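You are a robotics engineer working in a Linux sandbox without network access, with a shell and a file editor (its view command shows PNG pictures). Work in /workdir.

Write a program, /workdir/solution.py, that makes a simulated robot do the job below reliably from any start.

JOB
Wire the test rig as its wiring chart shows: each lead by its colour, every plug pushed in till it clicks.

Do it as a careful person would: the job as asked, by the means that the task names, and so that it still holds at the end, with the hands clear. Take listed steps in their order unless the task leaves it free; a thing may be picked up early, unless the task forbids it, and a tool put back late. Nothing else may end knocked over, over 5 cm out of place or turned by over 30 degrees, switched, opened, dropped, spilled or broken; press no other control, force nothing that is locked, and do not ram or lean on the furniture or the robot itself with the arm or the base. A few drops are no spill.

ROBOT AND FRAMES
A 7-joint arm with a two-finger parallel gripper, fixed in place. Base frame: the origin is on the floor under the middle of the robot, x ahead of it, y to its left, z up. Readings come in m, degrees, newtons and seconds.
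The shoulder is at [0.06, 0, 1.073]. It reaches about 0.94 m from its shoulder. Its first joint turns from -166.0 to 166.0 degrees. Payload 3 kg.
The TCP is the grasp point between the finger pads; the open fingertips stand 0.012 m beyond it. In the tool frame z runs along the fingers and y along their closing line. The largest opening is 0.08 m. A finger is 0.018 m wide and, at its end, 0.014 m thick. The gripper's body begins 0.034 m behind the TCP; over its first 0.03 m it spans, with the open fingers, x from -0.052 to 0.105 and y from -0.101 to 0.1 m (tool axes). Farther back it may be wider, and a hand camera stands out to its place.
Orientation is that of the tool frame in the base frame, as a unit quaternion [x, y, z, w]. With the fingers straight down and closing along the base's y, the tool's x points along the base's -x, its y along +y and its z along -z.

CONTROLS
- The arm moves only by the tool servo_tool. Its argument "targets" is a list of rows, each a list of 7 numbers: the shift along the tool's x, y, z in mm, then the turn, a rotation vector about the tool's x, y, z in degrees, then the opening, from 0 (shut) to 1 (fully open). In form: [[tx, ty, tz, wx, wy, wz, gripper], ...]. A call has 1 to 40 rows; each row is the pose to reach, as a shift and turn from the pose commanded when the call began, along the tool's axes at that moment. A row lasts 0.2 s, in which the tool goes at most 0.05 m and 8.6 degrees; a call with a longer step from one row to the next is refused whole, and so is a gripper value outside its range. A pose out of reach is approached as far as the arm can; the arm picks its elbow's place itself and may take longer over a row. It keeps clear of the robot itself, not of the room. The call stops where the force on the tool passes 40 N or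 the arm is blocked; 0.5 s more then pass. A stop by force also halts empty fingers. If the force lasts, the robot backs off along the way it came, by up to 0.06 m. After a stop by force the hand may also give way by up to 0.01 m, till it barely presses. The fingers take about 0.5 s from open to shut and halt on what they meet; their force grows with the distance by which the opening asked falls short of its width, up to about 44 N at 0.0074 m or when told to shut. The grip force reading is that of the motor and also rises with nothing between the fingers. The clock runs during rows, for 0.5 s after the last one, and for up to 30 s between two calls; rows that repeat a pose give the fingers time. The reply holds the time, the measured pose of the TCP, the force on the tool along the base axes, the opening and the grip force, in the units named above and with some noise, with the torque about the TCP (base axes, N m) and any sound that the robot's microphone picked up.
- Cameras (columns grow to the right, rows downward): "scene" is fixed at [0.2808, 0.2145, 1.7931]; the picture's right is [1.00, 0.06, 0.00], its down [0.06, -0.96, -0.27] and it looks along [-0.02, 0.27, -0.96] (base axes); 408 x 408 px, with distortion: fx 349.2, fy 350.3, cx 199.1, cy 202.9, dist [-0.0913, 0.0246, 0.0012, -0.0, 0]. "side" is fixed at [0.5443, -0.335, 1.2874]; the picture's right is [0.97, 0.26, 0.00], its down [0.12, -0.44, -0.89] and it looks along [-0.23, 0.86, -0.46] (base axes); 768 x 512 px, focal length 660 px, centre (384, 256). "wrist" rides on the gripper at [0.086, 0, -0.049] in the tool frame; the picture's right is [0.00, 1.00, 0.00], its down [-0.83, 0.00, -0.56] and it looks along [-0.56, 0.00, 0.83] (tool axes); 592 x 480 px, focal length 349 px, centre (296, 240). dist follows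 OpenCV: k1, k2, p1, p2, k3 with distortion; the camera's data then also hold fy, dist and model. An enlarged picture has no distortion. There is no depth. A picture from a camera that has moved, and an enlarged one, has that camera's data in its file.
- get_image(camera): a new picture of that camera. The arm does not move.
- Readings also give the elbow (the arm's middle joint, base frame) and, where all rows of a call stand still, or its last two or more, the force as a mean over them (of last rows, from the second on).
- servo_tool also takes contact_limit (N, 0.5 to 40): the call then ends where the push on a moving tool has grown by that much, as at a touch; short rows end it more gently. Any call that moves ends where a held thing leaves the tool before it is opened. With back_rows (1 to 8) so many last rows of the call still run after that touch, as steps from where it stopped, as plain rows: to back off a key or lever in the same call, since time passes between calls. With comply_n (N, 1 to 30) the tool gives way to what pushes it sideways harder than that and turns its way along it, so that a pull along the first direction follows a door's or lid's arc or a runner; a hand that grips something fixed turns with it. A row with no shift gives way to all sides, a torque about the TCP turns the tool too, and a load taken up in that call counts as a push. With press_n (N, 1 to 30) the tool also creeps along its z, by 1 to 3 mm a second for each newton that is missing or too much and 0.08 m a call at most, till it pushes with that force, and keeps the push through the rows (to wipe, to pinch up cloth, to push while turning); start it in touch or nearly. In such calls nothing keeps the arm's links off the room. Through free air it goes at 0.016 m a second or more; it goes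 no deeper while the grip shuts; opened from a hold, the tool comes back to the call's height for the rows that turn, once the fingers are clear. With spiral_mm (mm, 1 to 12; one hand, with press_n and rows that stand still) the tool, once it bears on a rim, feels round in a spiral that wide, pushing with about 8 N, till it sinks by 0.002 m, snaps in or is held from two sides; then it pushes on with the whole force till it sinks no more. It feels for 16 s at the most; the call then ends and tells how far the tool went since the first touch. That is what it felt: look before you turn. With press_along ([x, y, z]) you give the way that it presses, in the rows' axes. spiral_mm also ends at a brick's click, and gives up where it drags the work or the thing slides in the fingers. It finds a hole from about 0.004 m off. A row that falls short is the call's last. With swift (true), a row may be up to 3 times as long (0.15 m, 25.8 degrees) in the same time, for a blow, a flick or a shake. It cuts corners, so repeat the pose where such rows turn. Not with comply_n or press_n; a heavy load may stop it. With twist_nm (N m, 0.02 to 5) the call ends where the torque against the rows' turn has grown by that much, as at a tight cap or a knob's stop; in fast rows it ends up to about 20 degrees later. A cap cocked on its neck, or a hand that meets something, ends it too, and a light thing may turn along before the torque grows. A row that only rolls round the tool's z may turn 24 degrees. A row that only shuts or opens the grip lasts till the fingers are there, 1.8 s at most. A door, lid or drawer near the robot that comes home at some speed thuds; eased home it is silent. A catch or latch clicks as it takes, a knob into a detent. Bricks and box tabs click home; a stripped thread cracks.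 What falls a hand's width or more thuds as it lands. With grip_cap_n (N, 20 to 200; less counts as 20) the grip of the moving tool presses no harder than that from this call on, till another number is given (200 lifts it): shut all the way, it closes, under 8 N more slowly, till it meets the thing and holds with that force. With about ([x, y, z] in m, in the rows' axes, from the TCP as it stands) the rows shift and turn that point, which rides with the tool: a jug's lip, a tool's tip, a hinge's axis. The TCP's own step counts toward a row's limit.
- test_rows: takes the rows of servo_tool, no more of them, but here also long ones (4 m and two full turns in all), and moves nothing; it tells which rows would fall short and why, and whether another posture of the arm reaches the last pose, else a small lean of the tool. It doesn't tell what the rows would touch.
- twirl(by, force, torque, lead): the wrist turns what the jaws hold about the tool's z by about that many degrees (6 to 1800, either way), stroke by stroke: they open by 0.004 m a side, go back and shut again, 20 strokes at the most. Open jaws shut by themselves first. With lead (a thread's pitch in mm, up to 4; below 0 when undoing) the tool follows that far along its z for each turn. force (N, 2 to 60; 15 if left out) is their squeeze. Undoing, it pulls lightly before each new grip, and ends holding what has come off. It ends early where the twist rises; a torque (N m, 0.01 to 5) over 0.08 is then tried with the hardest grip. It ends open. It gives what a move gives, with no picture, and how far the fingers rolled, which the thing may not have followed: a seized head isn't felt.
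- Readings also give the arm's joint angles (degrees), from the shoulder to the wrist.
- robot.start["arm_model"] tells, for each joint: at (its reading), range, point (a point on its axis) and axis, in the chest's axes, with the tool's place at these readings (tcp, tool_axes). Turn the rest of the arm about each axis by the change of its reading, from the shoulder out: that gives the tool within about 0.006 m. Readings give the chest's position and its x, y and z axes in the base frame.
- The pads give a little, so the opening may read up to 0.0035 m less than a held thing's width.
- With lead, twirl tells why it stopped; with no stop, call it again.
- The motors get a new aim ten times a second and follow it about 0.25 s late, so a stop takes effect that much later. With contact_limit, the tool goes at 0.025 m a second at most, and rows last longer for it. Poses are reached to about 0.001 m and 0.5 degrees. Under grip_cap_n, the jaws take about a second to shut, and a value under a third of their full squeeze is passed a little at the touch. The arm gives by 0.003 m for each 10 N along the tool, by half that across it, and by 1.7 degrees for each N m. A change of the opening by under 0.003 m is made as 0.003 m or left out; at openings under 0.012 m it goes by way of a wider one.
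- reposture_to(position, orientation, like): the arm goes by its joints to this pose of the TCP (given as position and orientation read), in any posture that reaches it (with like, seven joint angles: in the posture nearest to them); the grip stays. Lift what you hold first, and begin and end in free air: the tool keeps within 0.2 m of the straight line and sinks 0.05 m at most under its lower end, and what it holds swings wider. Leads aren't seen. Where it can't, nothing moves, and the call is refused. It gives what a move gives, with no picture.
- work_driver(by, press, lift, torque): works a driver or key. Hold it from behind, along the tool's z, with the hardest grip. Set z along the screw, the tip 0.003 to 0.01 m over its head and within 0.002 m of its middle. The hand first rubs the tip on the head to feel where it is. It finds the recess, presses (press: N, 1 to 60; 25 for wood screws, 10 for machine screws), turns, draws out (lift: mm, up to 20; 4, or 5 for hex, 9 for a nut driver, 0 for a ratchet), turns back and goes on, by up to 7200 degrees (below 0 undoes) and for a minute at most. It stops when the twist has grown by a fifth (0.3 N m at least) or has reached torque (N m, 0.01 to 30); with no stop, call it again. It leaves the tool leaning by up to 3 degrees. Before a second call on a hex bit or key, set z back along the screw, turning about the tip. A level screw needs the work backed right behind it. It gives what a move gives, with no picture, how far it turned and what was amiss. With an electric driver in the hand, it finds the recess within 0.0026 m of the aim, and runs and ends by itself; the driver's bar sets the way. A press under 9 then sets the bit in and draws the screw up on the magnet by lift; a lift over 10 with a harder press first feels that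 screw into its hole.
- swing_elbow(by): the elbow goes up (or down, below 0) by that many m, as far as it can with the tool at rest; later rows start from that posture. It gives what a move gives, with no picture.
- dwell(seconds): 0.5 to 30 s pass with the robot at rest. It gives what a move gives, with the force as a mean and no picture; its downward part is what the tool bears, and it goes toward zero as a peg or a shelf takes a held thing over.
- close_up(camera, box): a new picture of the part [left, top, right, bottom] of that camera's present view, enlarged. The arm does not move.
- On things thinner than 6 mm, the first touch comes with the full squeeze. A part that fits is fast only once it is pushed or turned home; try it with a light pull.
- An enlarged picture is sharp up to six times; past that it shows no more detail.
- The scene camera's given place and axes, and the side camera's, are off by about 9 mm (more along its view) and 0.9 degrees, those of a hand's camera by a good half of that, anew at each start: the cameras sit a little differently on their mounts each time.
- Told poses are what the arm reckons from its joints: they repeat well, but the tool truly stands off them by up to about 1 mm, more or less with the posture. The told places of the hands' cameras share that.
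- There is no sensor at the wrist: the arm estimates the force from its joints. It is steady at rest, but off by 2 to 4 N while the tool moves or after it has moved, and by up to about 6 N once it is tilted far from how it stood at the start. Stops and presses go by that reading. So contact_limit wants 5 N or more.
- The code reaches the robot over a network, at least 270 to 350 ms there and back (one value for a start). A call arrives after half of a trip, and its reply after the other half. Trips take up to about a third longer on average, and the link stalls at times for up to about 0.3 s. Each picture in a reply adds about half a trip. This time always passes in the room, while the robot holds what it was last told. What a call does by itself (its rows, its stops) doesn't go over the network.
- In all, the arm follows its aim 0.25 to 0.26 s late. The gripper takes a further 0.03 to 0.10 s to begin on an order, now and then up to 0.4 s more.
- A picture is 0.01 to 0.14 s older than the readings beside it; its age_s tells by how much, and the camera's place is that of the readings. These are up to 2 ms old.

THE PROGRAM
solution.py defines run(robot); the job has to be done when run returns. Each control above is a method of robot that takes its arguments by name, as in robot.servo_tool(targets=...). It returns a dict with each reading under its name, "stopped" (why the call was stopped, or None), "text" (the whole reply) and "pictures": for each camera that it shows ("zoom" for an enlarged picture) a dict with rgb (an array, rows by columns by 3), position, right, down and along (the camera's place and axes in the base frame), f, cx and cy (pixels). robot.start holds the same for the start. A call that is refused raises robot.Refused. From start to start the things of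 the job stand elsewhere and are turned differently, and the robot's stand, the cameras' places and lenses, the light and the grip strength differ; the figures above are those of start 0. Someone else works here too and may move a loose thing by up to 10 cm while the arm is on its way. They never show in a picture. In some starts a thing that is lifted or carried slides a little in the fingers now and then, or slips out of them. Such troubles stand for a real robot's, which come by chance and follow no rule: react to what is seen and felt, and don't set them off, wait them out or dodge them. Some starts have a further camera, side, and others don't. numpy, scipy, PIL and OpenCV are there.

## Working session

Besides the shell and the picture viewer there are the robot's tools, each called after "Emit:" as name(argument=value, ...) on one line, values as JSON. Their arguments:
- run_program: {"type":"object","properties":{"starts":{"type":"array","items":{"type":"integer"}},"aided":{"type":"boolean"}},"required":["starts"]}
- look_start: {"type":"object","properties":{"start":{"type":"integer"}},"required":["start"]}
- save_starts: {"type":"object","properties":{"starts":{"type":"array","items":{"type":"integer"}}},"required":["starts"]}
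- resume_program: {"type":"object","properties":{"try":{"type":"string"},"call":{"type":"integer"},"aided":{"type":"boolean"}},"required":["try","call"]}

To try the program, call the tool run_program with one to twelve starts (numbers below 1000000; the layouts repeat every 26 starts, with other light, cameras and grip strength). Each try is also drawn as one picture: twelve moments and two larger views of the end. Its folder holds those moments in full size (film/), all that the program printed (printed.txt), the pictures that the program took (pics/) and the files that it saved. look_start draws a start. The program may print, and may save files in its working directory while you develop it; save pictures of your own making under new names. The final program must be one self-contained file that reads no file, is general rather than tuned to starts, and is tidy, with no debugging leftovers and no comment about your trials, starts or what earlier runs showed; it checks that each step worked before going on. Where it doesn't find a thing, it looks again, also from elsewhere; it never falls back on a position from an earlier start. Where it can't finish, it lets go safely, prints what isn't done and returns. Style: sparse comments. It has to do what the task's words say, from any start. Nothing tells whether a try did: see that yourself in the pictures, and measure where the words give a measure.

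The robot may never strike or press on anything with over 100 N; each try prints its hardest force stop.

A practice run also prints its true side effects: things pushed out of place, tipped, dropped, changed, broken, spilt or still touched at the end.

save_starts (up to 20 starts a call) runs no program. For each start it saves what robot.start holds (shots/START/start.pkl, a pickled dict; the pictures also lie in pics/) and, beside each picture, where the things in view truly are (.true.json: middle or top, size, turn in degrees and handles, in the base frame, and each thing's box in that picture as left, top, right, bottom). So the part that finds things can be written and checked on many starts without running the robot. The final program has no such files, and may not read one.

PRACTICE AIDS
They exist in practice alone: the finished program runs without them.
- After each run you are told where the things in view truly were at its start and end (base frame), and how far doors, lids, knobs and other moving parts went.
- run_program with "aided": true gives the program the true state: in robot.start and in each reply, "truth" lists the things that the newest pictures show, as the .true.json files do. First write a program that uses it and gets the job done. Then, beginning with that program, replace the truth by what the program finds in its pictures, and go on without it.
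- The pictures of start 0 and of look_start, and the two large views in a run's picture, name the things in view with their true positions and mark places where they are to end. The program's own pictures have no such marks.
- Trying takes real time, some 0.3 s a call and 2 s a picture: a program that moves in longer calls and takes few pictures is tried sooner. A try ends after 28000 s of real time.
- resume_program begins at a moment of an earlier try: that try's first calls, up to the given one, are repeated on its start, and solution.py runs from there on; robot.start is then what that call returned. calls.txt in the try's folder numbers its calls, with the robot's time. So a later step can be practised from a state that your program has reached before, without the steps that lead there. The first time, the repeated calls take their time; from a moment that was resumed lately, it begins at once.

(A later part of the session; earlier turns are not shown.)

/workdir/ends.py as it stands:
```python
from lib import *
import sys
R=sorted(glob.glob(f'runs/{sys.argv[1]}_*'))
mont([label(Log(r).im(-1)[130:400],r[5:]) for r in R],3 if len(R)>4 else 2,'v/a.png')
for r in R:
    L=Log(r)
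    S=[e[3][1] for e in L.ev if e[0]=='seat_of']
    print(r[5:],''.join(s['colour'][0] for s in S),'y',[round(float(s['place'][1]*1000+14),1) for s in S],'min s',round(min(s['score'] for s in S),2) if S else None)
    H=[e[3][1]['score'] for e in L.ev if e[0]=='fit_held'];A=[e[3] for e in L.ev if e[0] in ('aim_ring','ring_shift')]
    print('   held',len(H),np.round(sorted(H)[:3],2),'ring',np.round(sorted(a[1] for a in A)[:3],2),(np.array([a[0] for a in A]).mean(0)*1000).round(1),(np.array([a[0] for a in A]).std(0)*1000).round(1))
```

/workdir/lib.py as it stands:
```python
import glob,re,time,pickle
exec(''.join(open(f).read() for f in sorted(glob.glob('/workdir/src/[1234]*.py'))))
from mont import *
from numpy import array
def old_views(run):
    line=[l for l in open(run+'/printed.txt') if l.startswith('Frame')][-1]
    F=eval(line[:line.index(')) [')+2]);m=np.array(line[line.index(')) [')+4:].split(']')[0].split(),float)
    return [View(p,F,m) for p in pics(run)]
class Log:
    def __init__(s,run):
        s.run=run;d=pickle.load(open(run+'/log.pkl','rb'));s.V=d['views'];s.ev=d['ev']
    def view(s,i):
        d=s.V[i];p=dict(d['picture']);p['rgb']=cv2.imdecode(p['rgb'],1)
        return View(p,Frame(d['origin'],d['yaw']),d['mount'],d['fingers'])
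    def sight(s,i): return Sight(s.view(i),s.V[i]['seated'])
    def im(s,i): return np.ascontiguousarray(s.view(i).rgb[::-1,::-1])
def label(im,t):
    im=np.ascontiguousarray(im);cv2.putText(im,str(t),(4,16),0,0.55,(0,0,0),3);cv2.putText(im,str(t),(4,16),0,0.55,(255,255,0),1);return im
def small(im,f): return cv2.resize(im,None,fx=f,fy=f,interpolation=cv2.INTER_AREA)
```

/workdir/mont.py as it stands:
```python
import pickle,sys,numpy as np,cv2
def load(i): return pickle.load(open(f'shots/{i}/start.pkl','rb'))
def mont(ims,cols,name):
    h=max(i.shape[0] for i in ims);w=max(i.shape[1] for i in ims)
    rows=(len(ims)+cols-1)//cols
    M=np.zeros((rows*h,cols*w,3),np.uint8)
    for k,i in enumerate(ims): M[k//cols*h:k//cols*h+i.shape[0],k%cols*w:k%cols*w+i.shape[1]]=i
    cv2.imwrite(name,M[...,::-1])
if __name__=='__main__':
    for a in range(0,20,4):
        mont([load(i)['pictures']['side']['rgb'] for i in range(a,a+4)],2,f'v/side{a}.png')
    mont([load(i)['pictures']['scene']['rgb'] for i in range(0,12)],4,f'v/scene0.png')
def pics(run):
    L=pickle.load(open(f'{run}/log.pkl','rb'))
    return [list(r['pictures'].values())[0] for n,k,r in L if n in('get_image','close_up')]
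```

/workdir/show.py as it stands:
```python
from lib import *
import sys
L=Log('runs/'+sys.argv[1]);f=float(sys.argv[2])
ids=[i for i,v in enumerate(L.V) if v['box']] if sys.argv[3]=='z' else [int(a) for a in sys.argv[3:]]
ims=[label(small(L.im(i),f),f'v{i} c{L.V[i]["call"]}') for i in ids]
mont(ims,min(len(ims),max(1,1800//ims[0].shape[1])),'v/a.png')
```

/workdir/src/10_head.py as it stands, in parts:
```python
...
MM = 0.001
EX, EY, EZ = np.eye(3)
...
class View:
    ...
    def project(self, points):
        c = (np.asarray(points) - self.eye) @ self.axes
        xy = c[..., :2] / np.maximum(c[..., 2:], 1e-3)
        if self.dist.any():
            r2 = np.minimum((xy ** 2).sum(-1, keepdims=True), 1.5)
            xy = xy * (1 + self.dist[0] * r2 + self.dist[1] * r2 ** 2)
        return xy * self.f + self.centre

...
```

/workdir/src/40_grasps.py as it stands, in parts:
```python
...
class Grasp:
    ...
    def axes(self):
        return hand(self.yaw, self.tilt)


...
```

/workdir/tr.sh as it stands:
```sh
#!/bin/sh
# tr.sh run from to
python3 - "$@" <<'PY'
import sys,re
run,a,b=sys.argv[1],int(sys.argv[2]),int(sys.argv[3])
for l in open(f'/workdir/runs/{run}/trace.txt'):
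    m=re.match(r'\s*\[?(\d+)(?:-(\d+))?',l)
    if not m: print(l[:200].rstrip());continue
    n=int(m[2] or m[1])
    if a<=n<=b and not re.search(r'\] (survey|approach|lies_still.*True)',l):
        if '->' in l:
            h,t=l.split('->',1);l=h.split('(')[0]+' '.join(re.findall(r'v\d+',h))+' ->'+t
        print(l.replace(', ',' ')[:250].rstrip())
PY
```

```bash
cd /workdir; for r in 026_start281 026_start273; do echo == $r; grep -n "stopped\|pop\|thud" runs/$r/trace.txt | sed 's/, / /g' | cut -c1-200; done; grep -i "force" runs/026_start273/calls.txt | head
```

```text
== 026_start281
6:   21 t35 feel_table [474.0 -189.9 12.2] F [-2.3 -1.0 -1.5] w 2.3  stopped in row 27: the force on the tool changed b
10:   27 t53 feel_table [167.5 -190.9 12.2] F [0.6 -0.7 -0.1] w 2.3  stopped in row 29: the force on the tool changed b
261:   290 t620 connect [365.2 -151.1 19.8] F [-0.9 4.5 -0.5] w 4.0  stopped in row 4: the force on the tool changed by
331:   368 t786 connect [360.8 -150.1 20.8] F [-0.2 2.8 -0.5] w 3.6  stopped in row 4: the force on the tool changed by
350:   393 t832 connect [364.9 -151.7 21.1] F [0.3 2.6 0.5] w 3.6  stopped in row 5: the force on the tool changed by
353:   395 t839 let_go [363.1 -156.6 99.5] F [0.2 4.8 -3.2] w 27.7  stopped in row 3: the force on the tool changed by
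368:   410 t863 take [340.9 -174.2 16.2] F [-1.9 -1.8 1.2] w 15.8  stopped in row 7: the force on the tool changed by
392:   431 t900 connect [373.3 -150.3 21.3] F [-1.9 2.6 0.8] w 4.3  stopped in row 3: the force on the tool changed by
411:   449 t936 take [332.7 -174.2 16.2] F [-0.5 -1.5 2.0] w 15.8  stopped in row 5: the force on the tool changed by
== 026_start273
6:   21 t34 feel_table [532.4 -190.9 12.0] F [1.4 0.3 0.6] w 2.2  stopped in row 30: the force on the tool changed b
10:   27 t53 feel_table [279.5 -180.2 12.2] F [1.8 0.2 2.0] w 2.6  stopped in row 26: the force on the tool changed b
284:   291 t610 carry [521.1 -115.2 71.7] F [5.1 2.0 -0.9] w 12.2  stopped in row 5: the force on the tool changed by
286:   292 t611 lay_down [520.6 -115.7 72.1] F [6.3 2.5 -0.2] w 12.2  stopped in row 3: the force on the tool changed by
290:   294 t615 let_go [521.0 -115.3 81.5] F [7.7 3.5 -1.7] w 21.1  stopped in row 1: the force on the tool changed by
292:   296 t618 let_go [517.3 -103.0 91.0] F [5.3 1.9 -3.1] w 20.0  stopped in row 1: the force on the tool changed by
294:   298 t622 let_go [514.4 -89.9 100.7] F [5.9 1.0 0.9] w 12.6  stopped in row 1: the force on the tool changed by
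296:   300 t624 let_go [511.8 -76.9 105.6] F [5.6 -0.2 -1.7] w 11.8  stopped in row 1: the force on the tool changed by
298:   302 t628 look_at [508.5 -70.9 104.9] F [5.6 -1.2 -2.3] w 61.4  stopped in row 3: the force on the tool passed its
302:   305 t632 look_at [511.1 -84.7 116.0] F [15.3 0.3 -7.6] w 73.6  stopped in row 2: the force on the tool passed its
306:   311 t640 look_at [559.5 -122.9 111.7] F [8.1 7.6 -5.6] w 74.0  stopped in row 5: the force on the tool passed its
319:   321 t657 take [546.7 -114.7 17.0] F [2.6 0.7 3.2] w 25.9  stopped in row 7: the force on the tool changed by
323:   324 t665 carry [496.1 -111.6 71.7] F [5.5 1.8 0.5] w 11.8  stopped in row 5: the force on the tool changed by
325:   325 t667 lay_down [496.7 -112.7 72.5] F [6.4 1.7 0.4] w 11.8  stopped in row 3: the force on the tool changed by
557:   518 t1061 carry [114.6 -157.5 19.0] F [2.3 2.0 1.4] w 12.2  stopped in row 2: the force on the tool changed by
601:   551 t1138 let_go [-0.7 -8.4 74.6] F [2.8 -6.5 3.2] w 21.8  stopped in row 2: the force on the tool changed by
602:   552 t1139 let_go [-1.8 -8.5 76.3] F [-0.7 -6.1 1.7] w 18.1  stopped in row 1: the force on the tool changed by
603:   553 t1140 let_go [-1.3 -8.5 76.1] F [1.6 -7.1 1.2] w 12.6  stopped in row 1: the force on the tool changed by
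604:   554 t1141 let_go [-1.4 -8.4 77.5] F [1.4 -1.4 1.5] w 12.6  stopped in row 1: the force on the tool changed by
755:   676 t1360 nudge [578.0 -48.2 48.2] F [0.0 0.9 -0.4] w 12.2 pop 
```

```bash
cd /workdir && python3 ends.py 026 | cut -c1-260
```

```text
026_start255 wwwbybywgowgorrbybywgowgorr y [-4.3, -3.5, -3.9, 0.2, 0.5, 0.8, -0.2, -0.2, -0.5, 0.0, -0.2, -0.2, -0.2, -0.2, 0.2, 0.8, 0.8, 0.8, 0.5, 0.2, 0.0, 0.2, 0.0, 0.2, 0.8, 0.5, 0.8] min s 0.17
   held 12 [0.55 0.55 0.56] ring [0.62 0.65 0.67] [0.1 0.  0.1] [0.1 0.  0.4]
026_start257 bybywgywgowgorrbybywgowgowgorr y [-0.2, -0.5, -0.5, -0.5, 0.0, 0.2, 0.0, 0.0, 0.2, 0.0, 0.0, -0.2, 0.2, 0.2, 0.2, -0.2, -0.5, 0.0, 0.5, 0.5, 0.5, 0.0, -0.2, 0.2, 0.5, 0.0, 0.5, 0.5, 0.2, 0.2] min s 0.35
   held 12 [0.56 0.57 0.58] ring [0.56 0.61 0.67] [0.  0.  0.1] [0.1 0.  0.1]
026_start271 bybywgowgorrbybywgowgorr y [1.5, 0.0, 0.8, -0.2, 0.0, 0.2, 0.2, 0.5, 0.0, -0.5, 0.0, -0.2, 1.0, 0.2, 0.8, 0.0, 0.2, 0.2, 0.2, 0.0, 0.0, 0.2, 0.0, 0.2] min s 0.42
   held 12 [0.5  0.52 0.52] ring [0.62 0.73 0.74] [-0.1  0.   0.2] [0.1 0.  0.2]Traceback (most recent call last):
  File "/workdir/ends.py", line 8, in <module>
    print(r[5:],''.join(s['colour'][0] for s in S),'y',[round(float(s['place'][1]*1000+14),1) for s in S],'min s',round(min(s['score'] for s in S),2) if S else None)
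                ~~~~~~~^^^^^^^^^^^^^^^^^^^^^^^^^^^
  File "/workdir/ends.py", line 8, in <genexpr>
    print(r[5:],''.join(s['colour'][0] for s in S),'y',[round(float(s['place'][1]*1000+14),1) for s in S],'min s',round(min(s['score'] for s in S),2) if S else None)
                        ~~~~~~~~~~~^^^
TypeError: 'NoneType' object is not subscriptable
```

View /workdir/v/a.png

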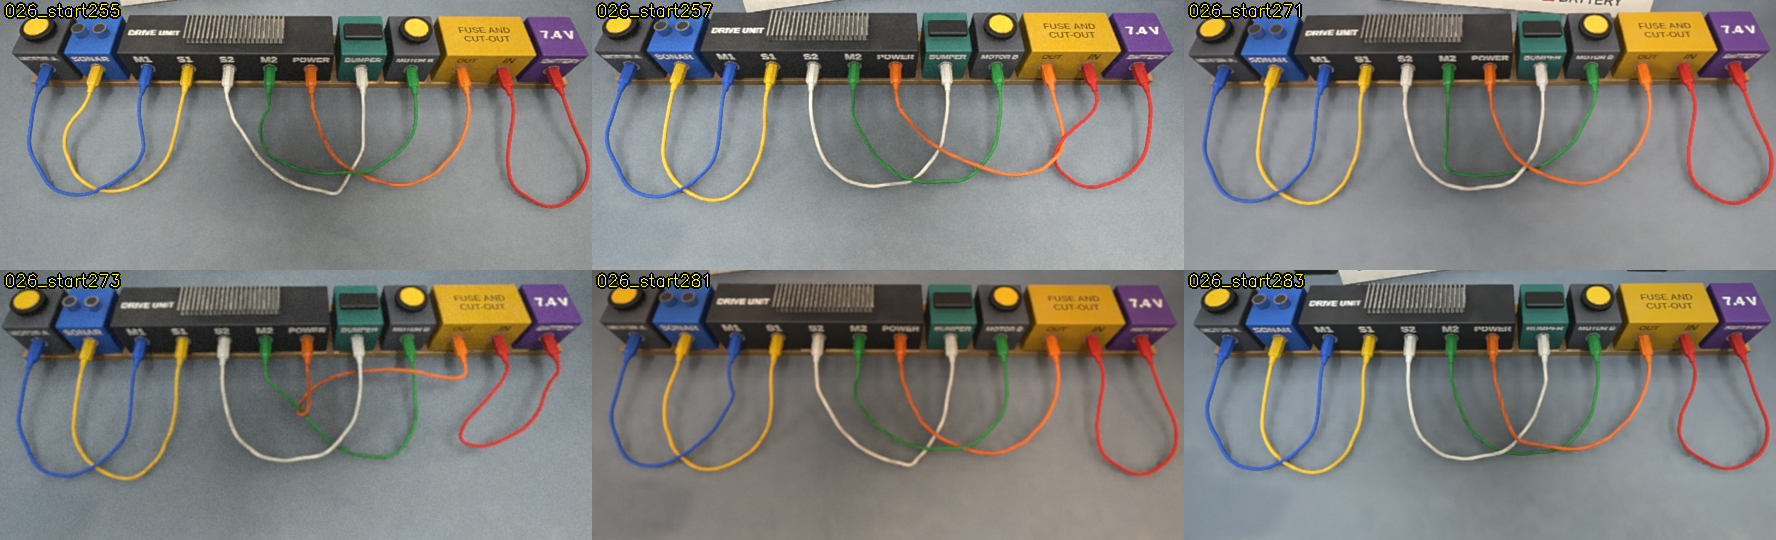

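```bash
cd /workdir && ./tr.sh 026_start273 215 345 | cut -c1-200; cat runs/026_start273/printed.txt | head -20; sed -n 298,314p runs/026_start273/calls.txt | cut -c1-200
```

```text
   215 t461 approach [509.7 -136.9 109.8] F [2.5 0.3 -0.5] w 79.9
[216-216] plan v59 v60 v61 -> <G [513.0 -131.3 12.9] yaw -39 tilt 4 open 16 TOW ([513.0 -130.9 13.6] -12.85) cost 0.96>
   217 t464 take [510.6 -135.2 72.6] F [1.2 1.4 1.6] w 16.3
   218 t466 take [511.5 -132.3 42.6] F [2.0 -0.1 1.3] w 16.3
   219 t467 take [512.6 -132.3 28.7] F [2.2 0.5 0.9] w 16.3
   220 t469 take [512.8 -131.6 15.8] F [1.4 0.4 0.3] w 16.3
   221 t471 take [512.6 -131.5 12.6] F [1.3 0.3 0.9] w 16.3
   222 t472 take [512.6 -131.5 12.6] F [1.5 0.7 1.3] w 3.0
[216-222] take  -> True
   223 t474 connect [513.1 -130.5 15.0] F [1.7 -0.1 2.1] w 3.0
[210-223] connect  -> True
   224 t476 let_go [513.1 -130.6 15.0] F [1.5 -0.1 2.1] w 27.8
   225 t480 let_go [512.4 -137.3 109.4] F [1.4 -0.4 -2.3] w 27.8
[225-229] next_plug  -> (<orange [547.7 -64.0 6.5] yaw -24.0 pitch 0.0 s 0.97> 9)
[233-233] place_plug v64 v65 -> <orange [546.0 -65.8 8.0] yaw -19.9 pitch -0.7 s 0.97>
[233-233] plan v64 v65 -> <G [547.1 -63.5 13.9] yaw 10 tilt 6 open 28  cost 3.38>
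   234 t496 approach [546.8 -63.7 109.9] F [3.2 -0.0 0.4] w 79.9
[235-235] plan v64 v65 v66 -> <G [547.2 -63.5 13.9] yaw 10 tilt 6 open 28  cost 3.50>
   236 t499 take [548.3 -70.0 73.3] F [2.1 1.1 0.6] w 28.1
   237 t500 take [548.2 -66.5 43.7] F [1.5 -0.5 1.6] w 28.1
   238 t502 take [547.7 -65.4 29.9] F [2.1 0.1 1.1] w 28.1
   239 t504 take [547.3 -64.1 17.3] F [1.5 -0.4 4.2] w 28.1
   240 t506 take [547.0 -63.6 14.2] F [0.8 -0.4 2.9] w 28.1
   241 t507 take [547.1 -62.8 14.4] F [0.8 -0.0 4.1] w 12.2
[235-241] take  -> True
   242 t509 carry [551.1 -84.7 17.9] F [0.8 2.0 -0.1] w 12.2
   243 t514 carry [528.7 -64.5 53.9] F [1.0 0.1 0.0] w 12.2
[241-243] carry  -> True
[244-244] fit_held v67 -> <orange [528.6 -69.9 47.0] yaw 1.0 pitch -3.1 s 0.63>
[243-244] insert  -> False
   245 t519 lay_down [528.4 -60.9 18.0] F [2.1 0.8 2.6] w 12.2
[244-245] lay_down  -> None
[229-245] connect  -> False
   246 t520 let_go [528.3 -60.9 18.1] F [1.9 0.8 2.4] w 28.1
   247 t525 let_go [528.4 -70.4 108.7] F [2.5 -0.5 -1.0] w 28.1
[249-249] seat_of v68 -> <yellow [514.9 -18.3 42.4] yaw -33.0 pitch 0.0 s 0.16>
[247-249] inspect  -> None
[249-253] next_plug  -> (<orange [532.9 -60.2 6.5] yaw -6.0 pitch 0.0 s 1.00> 9)
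[257-257] place_plug v71 v72 -> <orange [532.0 -62.1 8.1] yaw -6.2 pitch -4.5 s 0.96>
[257-257] plan v71 v72 -> <G [531.7 -64.7 13.9] yaw -6 tilt 6 open 26  cost 0.08>
   258 t543 approach [531.9 -64.1 109.6] F [3.1 0.9 -0.1] w 79.9
[259-259] plan v71 v72 v73 -> <G [531.7 -64.8 13.9] yaw -6 tilt 6 open 26  cost 0.09>
   260 t546 take [530.8 -70.7 73.4] F [0.6 0.3 0.8] w 26.6
   261 t547 take [531.7 -68.0 43.6] F [1.8 0.9 -0.1] w 26.6
   262 t548 take [531.0 -66.1 29.8] F [1.4 0.1 1.5] w 26.6
   263 t550 take [531.5 -65.5 17.0] F [1.1 1.0 1.3] w 26.6
   264 t553 take [531.5 -64.5 14.1] F [1.7 0.2 1.3] w 26.6
   265 t554 take [531.4 -64.5 14.1] F [1.9 0.3 1.3] w 12.2
[259-265] take  -> True
   266 t556 carry [529.2 -86.9 17.3] F [1.3 2.5 0.0] w 12.2
   267 t560 carry [528.4 -63.9 50.2] F [0.7 -0.0 0.0] w 12.2
[265-267] carry  -> True
[268-268] fit_held v74 -> <orange [528.3 -60.9 43.9] yaw -0.6 pitch -0.4 s 0.57>
[268-268] ring_shift v74 -> ([0.3 0.0 -0.2] 0.7249031)
   269 t565 insert [528.5 -30.6 48.1] F [0.7 -1.9 0.3] w 12.2
   270 t568 insert [528.0 -23.1 48.5] F [0.9 -7.9 1.5] w 12.2
   271 t570 press [528.3 -22.0 48.3] F [0.6 -11.5 1.6] w 12.2
   272 t572 press [528.4 -17.2 48.5] F [0.1 -14.5 2.7] w 12.2 snap
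   273 t574 press [528.4 -17.2 48.4] F [0.1 -23.7 4.4] w 12.2
[270-273] push_home  -> True
[267-273] insert  -> True
[253-273] connect  -> True
   274 t576 let_go [528.4 -17.2 48.5] F [2.1 -0.9 -0.0] w 22.2
   275 t579 let_go [528.5 -22.0 109.3] F [2.6 1.1 -0.9] w 22.2
[275-277] next_plug  -> (<orange [596.4 -121.8 6.5] yaw -78.0 pitch 0.0 s 0.97> 6)
[281-281] place_plug v76 v77 -> <orange [594.5 -123.0 7.4] yaw -78.6 pitch -1.8 s 0.94>
[281-281] plan v76 v77 -> <G [595.9 -122.7 14.6] yaw -79 tilt 12 open 26  cost 0.69>
   282 t592 approach [595.7 -122.0 109.5] F [1.7 -1.0 0.0] w 79.5
[283-283] plan v76 v77 v78 -> <G [591.0 -123.7 14.6] yaw -79 tilt 12 open 18  cost 0.49>
   284 t594 take [578.5 -126.2 73.2] F [1.9 -1.3 1.3] w 17.8
   285 t595 take [585.0 -125.0 43.8] F [3.0 -0.4 2.2] w 17.8
   286 t597 take [587.9 -124.2 30.0] F [2.5 0.1 1.9] w 17.8
   287 t599 take [590.4 -124.2 17.3] F [1.8 -0.4 2.9] w 17.8
   288 t601 take [590.8 -123.8 15.3] F [0.6 0.5 1.4] w 17.8
   289 t602 take [590.8 -123.9 15.3] F [0.8 0.2 1.4] w 12.2
[283-289] take  -> True
   290 t604 carry [569.4 -127.8 18.7] F [4.1 0.8 0.6] w 12.2
   291 t610 carry [521.1 -115.2 71.7] F [5.1 2.0 -0.9] w 12.2  stopped in row 5: the force on the tool changed by
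[289-291] carry  -> False
   292 t611 lay_down [520.6 -115.7 72.1] F [6.3 2.5 -0.2] w 12.2  stopped in row 3: the force on the tool changed by
[291-292] lay_down  -> None
[277-292] connect  -> False
   293 t613 let_go [521.3 -114.7 71.8] F [5.1 0.4 0.6] w 20.7
   294 t615 let_go [521.0 -115.3 81.5] F [7.7 3.5 -1.7] w 21.1  stopped in row 1: the force on the tool changed by
   295 t616 nudge [518.2 -102.4 81.4] F [3.2 -0.3 -0.1] w 21.5
   296 t618 let_go [517.3 -103.0 91.0] F [5.3 1.9 -3.1] w 20.0  stopped in row 1: the force on the tool changed by
   297 t620 nudge [514.8 -89.0 91.3] F [2.7 -1.0 0.0] w 17.4
   298 t622 let_go [514.4 -89.9 100.7] F [5.9 1.0 0.9] w 12.6  stopped in row 1: the force on the tool changed by
   299 t623 nudge [512.9 -75.6 99.9] F [2.4 -0.7 0.7] w 12.2
   300 t624 let_go [511.8 -76.9 105.6] F [5.6 -0.2 -1.7] w 11.8  stopped in row 1: the force on the tool changed by
   301 t626 nudge [511.0 -60.7 105.3] F [4.2 -2.1 -1.0] w 11.8
   302 t628 look_at [508.5 -70.9 104.9] F [5.6 -1.2 -2.3] w 61.4  stopped in row 3: the force on the tool passed its
   303 t630 look_at [501.4 -75.0 104.7] F [18.6 -0.4 -7.0] w 59.9  the force on the tool passed its limit at 48 N (th
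[304-304] seat_of v79 -> <None [334.0 -26.0 42.4] yaw 0.0 pitch 0.0 s 0.00>
[301-304] inspect  -> None
   305 t632 look_at [511.1 -84.7 116.0] F [15.3 0.3 -7.6] w 73.6  stopped in row 2: the force on the tool passed its
   306 t633 look_at [513.3 -89.7 127.4] F [21.1 2.1 -10.4] w 73.3  the force on the tool passed its limit at 67 N (th
[304-307] next_plug  -> (<orange [550.9 -115.5 6.5] yaw -84.0 pitch 0.0 s 1.00> 6)
   311 t640 look_at [559.5 -122.9 111.7] F [8.1 7.6 -5.6] w 74.0  stopped in row 5: the force on the tool passed its
   312 t642 look_at [565.0 -138.1 114.4] F [13.9 20.0 -10.0] w 73.3  the force on the tool passed its limit at 50 N (th
[313-313] place_plug v81 v82 -> <orange [550.3 -114.4 8.6] yaw -82.6 pitch -0.3 s 1.00>
[313-313] plan v81 v82 -> <G [547.1 -115.1 14.7] yaw -73 tilt 12 open 26  cost 0.47>
   314 t646 approach [541.9 -120.5 112.2] F [1.3 -1.0 0.9] w 79.9
   315 t647 approach [546.6 -115.0 110.1] F [2.1 -0.4 2.5] w 79.9
[316-316] plan v81 v82 v83 -> <G [547.1 -115.1 14.6] yaw -72 tilt 12 open 26  cost 0.57>
   317 t649 take [535.8 -119.6 73.8] F [1.4 0.0 2.6] w 25.9
   318 t651 take [541.1 -117.6 43.7] F [2.2 -0.8 3.3] w 25.9
   319 t652 take [544.1 -116.0 30.3] F [2.5 -1.7 3.3] w 25.9
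   320 t654 take [546.5 -115.1 18.2] F [1.4 1.2 3.4] w 25.9
   321 t657 take [546.7 -114.7 17.0] F [2.6 0.7 3.2] w 25.9  stopped in row 7: the force on the tool changed by
   322 t659 take [547.2 -115.4 17.1] F [3.0 2.0 3.2] w 11.8
[316-322] take  -> True
   323 t661 carry [525.5 -122.4 20.4] F [3.4 -0.5 1.9] w 11.8
   324 t665 carry [496.1 -111.6 71.7] F [5.5 1.8 0.5] w 11.8  stopped in row 5: the force on the tool changed by
[322-324] carry  -> False
   325 t667 lay_down [496.7 -112.7 72.5] F [6.4 1.7 0.4] w 11.8  stopped in row 3: the force on the tool changed by
[324-325] lay_down  -> None
[307-325] connect  -> False
   326 t669 let_go [497.4 -112.3 72.6] F [2.3 -0.4 1.6] w 21.8
   327 t671 let_go [489.0 -118.6 108.6] F [2.0 -0.1 -0.4] w 21.8
[329-329] seat_of v84 -> <white [347.5 -15.9 38.2] yaw 33.0 pitch 12.0 s 0.21>
[327-329] inspect  -> None
[329-331] next_plug  -> (<orange [548.0 -116.5 6.5] yaw -90.0 pitch 0.0 s 1.00> 6)
[335-335] place_plug v86 v87 -> <orange [546.5 -116.2 8.7] yaw -85.3 pitch -1.6 s 0.89>
[335-335] plan v86 v87 -> <G [545.5 -116.0 14.5] yaw 75 tilt -10 open 27 TOW ([575.9 -195.9 14.4] 150) cost 4.55>
   336 t688 approach [545.7 -116.5 109.6] F [2.4 -0.7 2.3] w 79.9
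[337-337] plan v86 v87 v88 -> <G [476.8 -127.3 13.9] yaw 87 tilt 12 open 16 TOW ([449.5 -247.1 14.6] 150) cost 2.10>
   338 t691 take [488.7 -127.9 73.1] F [3.4 0.5 -0.4] w 16.3
   339 t692 take [483.2 -128.0 42.8] F [2.1 -0.2 1.4] w 16.3
   340 t694 take [479.8 -127.9 29.2] F [3.2 1.4 2.1] w 16.3
   341 t696 take [477.6 -127.3 16.9] F [3.2 -0.5 -0.3] w 16.3
   342 t698 take [477.3 -127.2 13.7] F [2.6 0.4 0.2] w 16.3
   343 t700 take [477.3 -127.2 13.8] F [3.0 0.6 -0.2] w 3.0
[337-343] take  -> True
   344 t706 connect [449.3 -246.7 15.4] F [3.1 4.5 1.3] w 3.0
[331-344] connect  -> True
   345 t707 let_go [449.4 -246.8 15.3] F [2.7 3.1 1.0] w 28.1
seated 12 tows {} fails o9@229 o6@277 o6@307 cpu 122 real 1613
298 621.5 s servo_tool
299 622.9 s servo_tool
300 624.4 s servo_tool
301 625.8 s servo_tool
302 628.1 s servo_tool
303 629.5 s reposture_to
304 629.8 s close_up
305 631.6 s servo_tool
306 632.8 s reposture_to
307 633.1 s get_image
308 636.1 s servo_tool
309 637.2 s reposture_to
310 637.5 s get_image
311 640.4 s servo_tool
312 641.7 s reposture_to
313 642.0 s get_image
314 645.9 s servo_tool
```

```bash
cd /workdir && python3 - <<'E'
from lib import *
L=Log('runs/026_start273')
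print([(i,v['call']) for i,v in enumerate(L.V) if 215<v['call']<345])
E
```

```text
[(61, 216), (62, 227), (63, 229), (64, 231), (65, 233), (66, 235), (67, 244), (68, 249), (69, 251), (70, 253), (71, 255), (72, 257), (73, 259), (74, 268), (75, 277), (76, 279), (77, 281), (78, 283), (79, 304), (80, 307), (81, 310), (82, 313), (83, 316), (84, 329), (85, 331), (86, 333), (87, 335), (88, 337)]
```

```bash
cd /workdir && python3 show.py 026_start273 0.75 69 75 78 79 80 81 82 83 85 86 87 88; ls runs/026_start273/film; grep -v "^\[" runs/026_start281/trace.txt | grep -i "limit" | cut -c1-250
```

```text
00_0s.png
01_42s.png
02_96s.png
03_143s.png
04_235s.png
05_332s.png
06_519s.png
07_717s.png
08_884s.png
09_1034s.png
10_1274s.png
11_1415s.png
   263 t567 approach [169.4, -32.6, 103.4] F [0.3, 0.9, 9.7] w 75.2  the force on the tool passed its limit at 53 N (th
```

View /workdir/v/a.png

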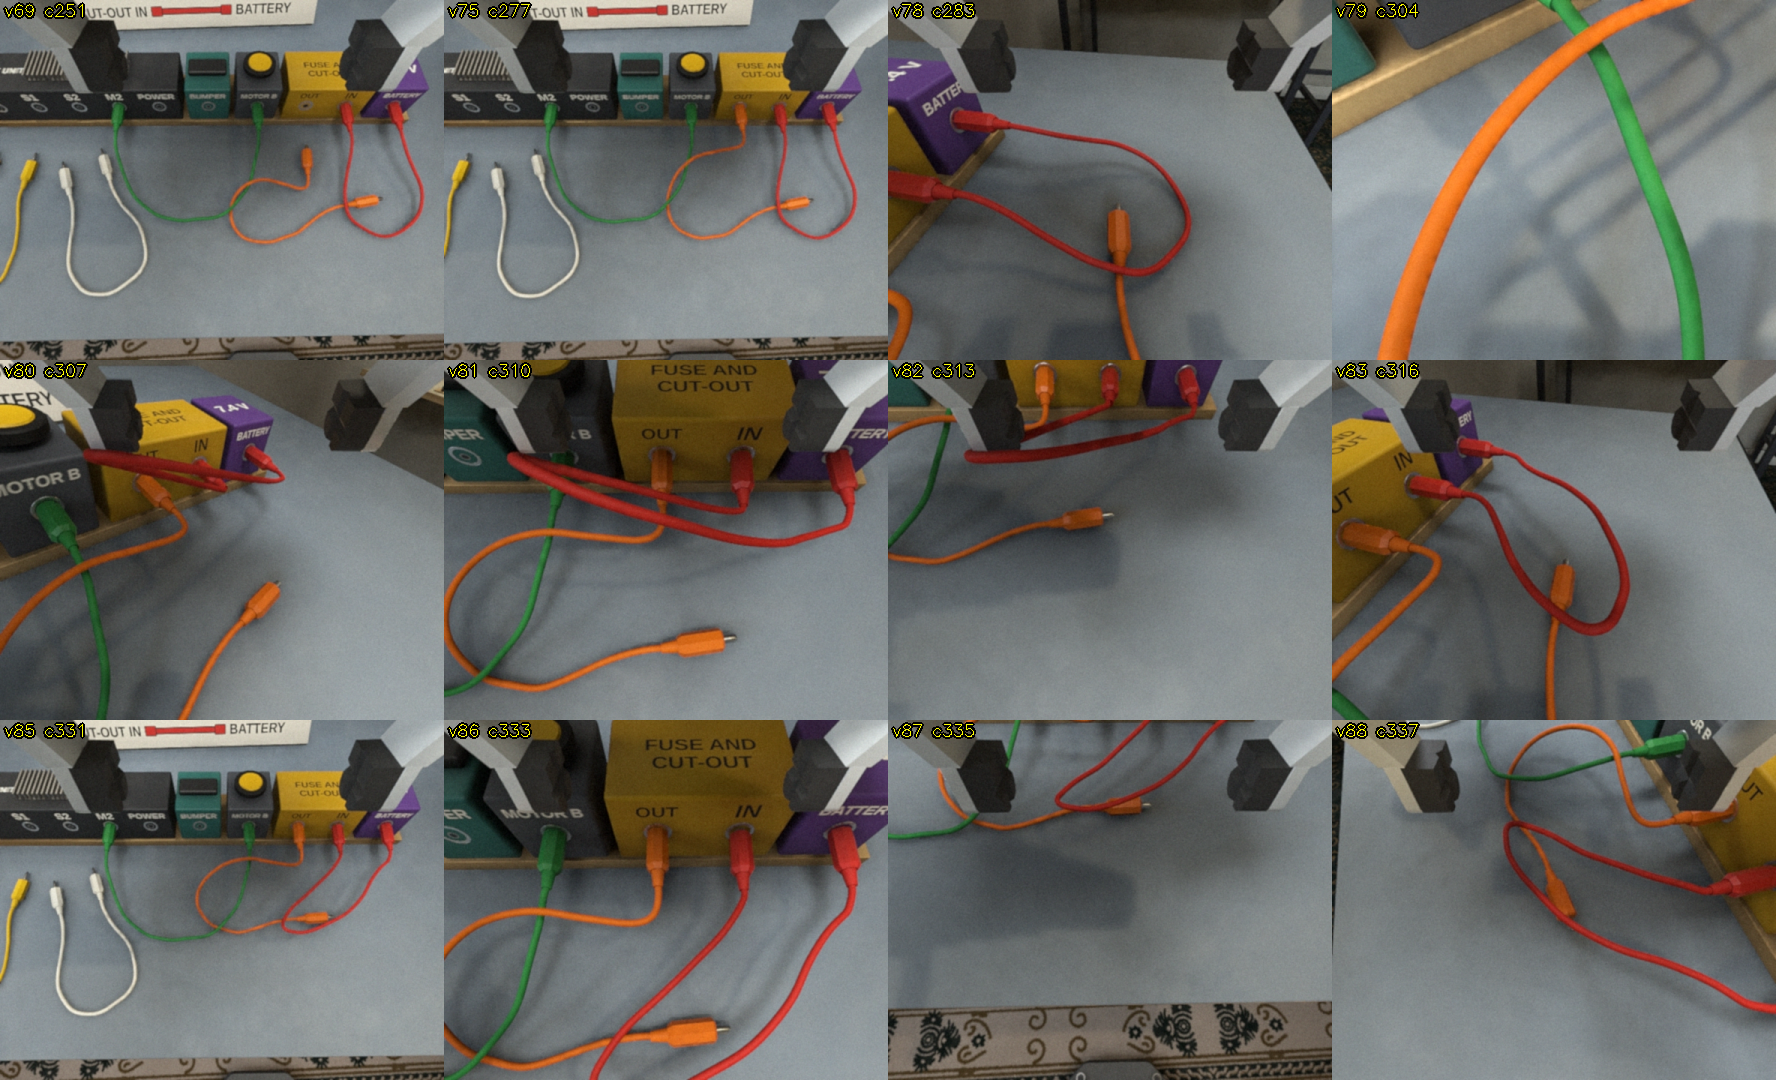

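```bash
cd /workdir && ./tr.sh 026_start281 252 300 | cut -c1-200; sed -n 258,266p runs/026_start281/calls.txt; echo; ./tr.sh 026_start273 545 560 | cut -c1-200;  ./tr.sh 026_start273 660 705 | grep -v " take \[" | cut -c1-200; grep -c reposture runs/02[0-6]*/calls.txt runs/019*/calls.txt | grep -v ":0"
```

```text
[243-255] next_plug  -> (<yellow [82.4 -62.4 6.5] yaw -24.0 pitch 0.0 s 0.79> 3)
[259-259] place_plug v72 v73 -> <yellow [83.8 -61.1 8.2] yaw -28.9 pitch 4.6 s 0.82>
[259-259] plan v72 v73 -> <G [35.8 -155.6 12.9] yaw -43 tilt 4 open 16 TOW ([117.4 -225.9 13.6] -14.01) cost 1.93>
   260 t560 approach [36.4 -154.4 110.1] F [-2.0 -0.3 -1.6] w 79.9
[261-261] plan v72 v73 v74 -> <G [42.7 -148.2 14.7] yaw 146 tilt 20 open 16 TOW ([79.1 -209.8 15.4] 150) cost 2.49>
   262 t564 approach [36.4 -154.4 109.7] F [-1.0 -0.6 -1.3] w 79.9
   263 t567 approach [169.4 -32.6 103.4] F [0.3 0.9 9.7] w 75.2  the force on the tool passed its limit at 53 N (th
[255-263] connect  -> False
[265-265] seat_of v75 -> <orange [169.6 -22.7 40.7] yaw -27.0 pitch 4.0 s 0.16>
[263-265] inspect  -> None
[265-277] next_plug  -> (<green [389.8 -123.7 6.5] yaw -66.0 pitch 0.0 s 0.87> 5)
[281-281] place_plug v82 v83 -> <green [392.1 -123.9 6.8] yaw -68.3 pitch -2.3 s 0.78>
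[281-281] plan v82 v83 -> <G [369.0 -137.5 14.7] yaw -68 tilt 20 open 16 TOW ([411.1 -221.5 15.4] 0) cost 7.12>
   282 t606 approach [368.9 -136.8 109.6] F [-1.1 -0.2 -1.7] w 79.9
[283-283] plan v82 v83 v84 -> <G [356.7 -137.9 12.9] yaw -70 tilt 4 open 16 TOW ([391.9 -218.0 13.6] -1.35) cost 0.49>
   284 t609 take [352.7 -139.0 72.7] F [-2.3 0.3 -1.1] w 16.5
   285 t611 take [354.8 -138.9 42.3] F [-0.4 0.1 -1.6] w 16.5
   286 t612 take [355.7 -138.0 28.3] F [-0.8 1.0 -1.1] w 16.5
   287 t614 take [356.1 -138.4 16.1] F [-0.7 0.8 -1.3] w 16.5
   288 t617 take [356.5 -137.4 13.1] F [-0.5 1.1 -0.5] w 16.5
   289 t618 take [356.4 -137.5 13.1] F [-0.4 1.2 -0.0] w 3.6
[283-289] take  -> True
   290 t620 connect [365.2 -151.1 19.8] F [-0.9 4.5 -0.5] w 4.0  stopped in row 4: the force on the tool changed by
[277-290] connect  -> True
   291 t623 let_go [365.9 -150.2 20.3] F [-2.0 -0.6 -1.6] w 28.1
   292 t627 let_go [358.2 -156.7 107.4] F [-2.9 -0.8 -0.6] w 28.1
   293 t628 nudge [358.5 -141.2 107.1] F [-0.9 -0.4 -0.8] w 28.1
258 555.7 s servo_tool
259 556.0 s get_image
260 560.2 s servo_tool
261 560.6 s get_image
262 564.5 s servo_tool
263 567.1 s reposture_to
264 571.1 s servo_tool
265 571.4 s close_up
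266 574.0 s servo_tool

   545 t1124 insert [0.7 -25.0 48.6] F [1.1 -1.5 -0.8] w 12.2
   546 t1127 insert [0.2 -18.0 48.6] F [5.2 -9.9 2.0] w 12.2
   547 t1129 press [0.2 -16.7 48.8] F [6.9 -12.9 1.9] w 12.2
   548 t1131 press [0.2 -11.7 48.7] F [8.5 -16.4 2.6] w 12.2 snap
   549 t1133 press [0.1 -11.1 48.8] F [13.0 -23.5 4.7] w 12.2
[546-549] push_home  -> True
[543-549] insert  -> True
[529-549] connect  -> True
   550 t1135 let_go [0.2 -11.1 48.8] F [1.5 -1.0 -0.4] w 22.2
   551 t1138 let_go [-0.7 -8.4 74.6] F [2.8 -6.5 3.2] w 21.8  stopped in row 2: the force on the tool changed by
   552 t1139 let_go [-1.8 -8.5 76.3] F [-0.7 -6.1 1.7] w 18.1  stopped in row 1: the force on the tool changed by
   553 t1140 let_go [-1.3 -8.5 76.1] F [1.6 -7.1 1.2] w 12.6  stopped in row 1: the force on the tool changed by
   554 t1141 let_go [-1.4 -8.4 77.5] F [1.4 -1.4 1.5] w 12.6  stopped in row 1: the force on the tool changed by
[28-554] fill_sockets  -> None
[556-556] seat_of v132 -> <blue [0.2 -14.5 42.4] yaw 0.0 pitch 0.0 s 0.46>
[556-556] seat_of v132 -> <yellow [64.5 -14.8 42.4] yaw 0.0 pitch 0.0 s 0.51>
[556-556] seat_of v132 -> <blue [128.0 -14.5 42.4] yaw 0.0 pitch 0.0 s 0.46>
   557 t1146 reseat [0.2 -19.7 108.6] F [2.9 -0.7 0.0] w 79.9
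   558 t1147 take [0.5 -38.2 104.2] F [0.5 0.3 -0.2] w 32.6
   559 t1148 take [0.8 -28.5 76.2] F [0.5 0.1 0.8] w 32.6
   560 t1150 take [-0.0 -23.9 62.7] F [1.4 -2.7 1.9] w 32.6
[659-665] take  -> True
   666 t1340 press [528.0 -19.5 48.4] F [0.4 -23.0 5.9] w 12.2
   667 t1342 let_go [528.0 -19.6 48.4] F [0.4 -1.9 1.4] w 22.2
   668 t1346 let_go [527.6 -31.6 106.8] F [1.3 -1.2 0.3] w 22.2
[658-668] reseat  -> None
   669 t1347 reseat [578.0 -21.9 109.4] F [0.7 -1.5 0.7] w 22.2
[669-675] take  -> True
   676 t1360 nudge [578.0 -48.2 48.2] F [0.0 0.9 -0.4] w 12.2 pop
   677 t1362 draw_out [579.1 -64.4 44.9] F [2.5 1.5 0.8] w 12.2
[675-677] draw_out  -> True
[678-678] fit_held v139 -> <red [579.4 -56.9 39.3] yaw -0.7 pitch 0.5 s 0.42>
[678-678] ring_shift v139 -> ([0.5 0.0 0.1] 0.67022294)
   679 t1366 insert [579.6 -34.5 48.0] F [2.0 -2.6 -0.5] w 12.2
   680 t1368 insert [579.9 -27.0 48.3] F [1.5 -7.1 -0.6] w 12.2
   681 t1370 press [579.7 -24.7 48.3] F [1.1 -10.6 -0.1] w 12.2
   682 t1372 press [580.0 -20.0 48.4] F [-0.3 -14.5 1.8] w 12.2 snap
   683 t1374 press [580.2 -19.9 48.3] F [-0.7 -23.1 3.8] w 12.2
[680-683] push_home  -> True
[677-683] insert  -> True
   684 t1376 let_go [580.2 -19.9 48.3] F [0.7 -3.0 0.8] w 22.2
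   685 t1380 let_go [579.9 -32.2 106.9] F [1.3 -0.0 -1.5] w 22.2
[668-685] reseat  -> None
   686 t1381 reseat [641.3 -19.8 110.9] F [0.1 -0.3 -0.1] w 22.2
[686-692] take  -> True
   693 t1393 press [643.9 -20.1 48.5] F [2.7 -23.1 2.9] w 12.2
   694 t1395 let_go [643.9 -19.9 47.6] F [1.3 -1.5 1.2] w 22.2
   695 t1398 let_go [641.7 -31.7 107.4] F [2.5 -0.3 -1.6] w 22.2
[685-695] reseat  -> None
[554-695] inspect  -> None
[697-697] seat_of v140 -> <blue [0.5 -13.8 42.4] yaw 0.0 pitch 0.0 s 0.44>
[697-697] seat_of v140 -> <yellow [64.8 -14.0 42.4] yaw 0.0 pitch 0.0 s 0.48>
[697-697] seat_of v140 -> <blue [128.8 -13.5 42.4] yaw 0.0 pitch 0.0 s 0.47>
[699-699] seat_of v141 -> <yellow [180.5 -14.2 42.4] yaw 0.0 pitch 0.0 s 0.54>
[699-699] seat_of v141 -> <white [232.2 -14.5 42.4] yaw 0.0 pitch 0.0 s 0.40>
[699-699] seat_of v141 -> <green [284.2 -14.2 42.4] yaw 0.0 pitch 0.0 s 0.49>
[701-701] seat_of v142 -> <orange [336.5 -14.2 42.4] yaw 0.0 pitch 0.0 s 0.48>
[701-701] seat_of v142 -> <white [400.0 -14.2 42.4] yaw 0.0 pitch 0.0 s 0.46>
[701-701] seat_of v142 -> <green [464.2 -13.5 42.4] yaw 0.0 pitch 0.0 s 0.44>
[703-703] seat_of v143 -> <orange [528.0 -14.2 42.4] yaw 0.0 pitch 0.0 s 0.47>
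[703-703] seat_of v143 -> <red [580.0 -14.5 42.4] yaw 0.0 pitch 0.0 s 0.46>
[703-703] seat_of v143 -> <red [644.0 -14.2 42.4] yaw 0.0 pitch 0.0 s 0.47>
[695-703] inspect  -> None
[0-703] wire  -> None
[703-703] lay_down  -> None
[703-705] withdraw  -> None
runs/026_start273/calls.txt:5
runs/026_start281/calls.txt:1
runs/026_start283/calls.txt:1
runs/019_start209/calls.txt:1
runs/019_start212/calls.txt:1
```

```bash
cd /workdir; python3 t12.py 026 | grep "281\|255" | cut -c1-170; cat > t18.py <<'E'
from lib import *
import sys
run=sys.argv[1];L=Log('runs/'+run);want=[int(a) for a in sys.argv[2:]]
ims=[]
for name,n,a,r in L.ev:
    if name=='plan' and n in want and r:
        g=Grasp(**r[1])
        for v in a[3][-3:]:
            V=L.view(v[1]);im=V.rgb.copy()
            for s in (-1,1):
                c=g.place+(np.array([[-9,0,12],[9,0,12],[9,14,12],[-9,14,12]])*MM+g.opening/2*EY)*[1,s,1]@g.axes.T
                cv2.polylines(im,[V.project(c).round().astype(np.int32)],True,(255,0,255),1)
            ims.append(label(im[::-1,::-1],f'v{v[1]} c{n}'))
mont(ims,3,'v/a.png')
E
grep "] plan" runs/026_start281/trace.txt | grep green | cut -c1-12 | tr '\n' ' '; python3 t18.py 026_start281 283 386 424
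```

```text
026_start255 @113 k4 plug [215 -75 7] y52 cost 0.3 ok 1 TOW off 45 by [-36 -46] => [195 -118 7] y45 dir 0.1
026_start255 @215 k8 plug [413 -152 7] y-52 cost 0.6 ok 1 TOW off 52 by [57 -62] => [463 -229 7] y-79 dir 0.0
026_start255 @242 k3 plug [84 -61 8] y-29 cost 2.5 ok 1 TOW off 97 by [34 -61] => [88 -115 9] y-8 TOW 1.6
026_start255 @270 k3 plug [88 -115 9] y-8 cost 1.6 ok 1 TOW off 103 by [15 55] => [99 -60 10] y-12 dir 0.8
026_start255 @318 k1 plug [240 -82 11] y-75 cost 2.5 ok 1 TOW off 23 by [7 -100] => [244 -172 12] y-98 dir 1.0
026_start255 @336 k1 plug [244 -172 12] y-98 cost 1.0 ok 1
026_start255 @399 k5 plug [396 -129 7] y-77 cost 9.7 ok 1 TOW off 31 by [61 1] => [406 -102 8] y-31 TOW 2.2
026_start255 @417 k5 plug [406 -102 8] y-31 cost 2.2 ok 0 TOW off 79 by [69 -5] => [406 -101 8] y-31 TOW 1.7
026_start255 @435 k5 plug [406 -101 8] y-31 cost 1.7 ok 1 TOW off 82 by [41 -77] => [386 -159 9] y36 dir 0.3
026_start255 @500 k2 plug [66 -63 9] y-0 cost 1.4 ok 1 TOW off 100 by [45 -12] => [124 -122 8] y-62 TOW 0.6
026_start255 @517 k2 plug [124 -122 8] y-62 cost 0.6 ok 1 TOW off 79 by [75 2] => [119 -132 8] y-56 TOW 0.6
026_start255 @534 k2 plug [119 -132 8] y-56 cost 0.6 ok 1 TOW off 64 by [56 4] => [140 -130 8] y-56 TOW 0.8
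026_start255 @551 k2 plug [140 -130 8] y-56 cost 0.8 ok 0 TOW off 78 by [55 17] => [117 -135 8] y-51 TOW 0.7
026_start255 @570 k2 plug [117 -135 8] y-51 cost 0.7 ok 0 TOW off 77 by [64 26] => [127 -130 7] y-52 dir 5.8
026_start255 @589 k2 plug [127 -130 7] y-52 cost 5.8 ok 1
026_start281 @118 k4 plug [215 -75 7] y51 cost 0.3 ok 1 TOW off 45 by [-35 -46] => [194 -120 7] y46 dir 0.0
026_start281 @228 k8 plug [412 -152 7] y-52 cost 0.6 ok 1 TOW off 52 by [57 -62] => [460 -231 7] y-79 dir 0.1
026_start281 @255 k3 plug [84 -61 8] y-29 cost 2.5 ok 0 TOW off 96 by [36 -62] => [83 -61 9] y-29 TOW 3.2
026_start281 @277 k5 plug [392 -124 7] y-69 cost 0.5 ok 1 TOW off 38 by [35 -80] => [393 -127 8] y-69 TOW 2.0
026_start281 @305 k3 plug [83 -61 9] y-29 cost 3.2 ok 1 TOW off 91 by [74 -67] => [122 -127 7] y-36 dir 0.0
026_start281 @354 k5 plug [393 -127 8] y-69 cost 2.0 ok 1 TOW off 38 by [1 -57] => [394 -124 7] y-70 TOW 2.0
026_start281 @380 k5 plug [394 -124 7] y-70 cost 2.0 ok 1 TOW off 38 by [22 -65] => [385 -121 8] y-52 TOW 1.6
026_start281 @398 k5 plug [385 -121 8] y-52 cost 1.6 ok 0 TOW off 68 by [103 2] => [387 -121 8] y-51 TOW 1.7
026_start281 @417 k5 plug [387 -121 8] y-51 cost 1.7 ok 0 TOW off 31 by [41 -52] => [385 -123 9] y-48 TOW 2.4
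026_start281 @437 k5 plug [385 -123 9] y-48 cost 2.4 ok 0 TOW off 74 by [-19 -4] => [387 -122 9] y-47 TOW 2.0
026_start281 @456 k5 plug [387 -122 9] y-47 cost 2.0 ok 0 TOW off 73 by [57 -58] => [368 -166 9] y26 dir 0.0
026_start281 @579 k2 plug [113 -137 9] y-53 cost 0.6 ok 1 TOW off 52 by [41 -80] => [122 -225 8] y-73 dir 0.1
[232-232] pl [234-234] pl [281-281] pl [283-283] pl [334-334] pl [336-336] pl [358-358] pl [360-360] pl [384-384] pl [386-386] pl [402-402] pl [404-404] pl [421-421] pl [423-423] pl [441-441] pl [443-443] pl [460-460] pl [462-462] pl [479-479] pl [481-481] pl 
```

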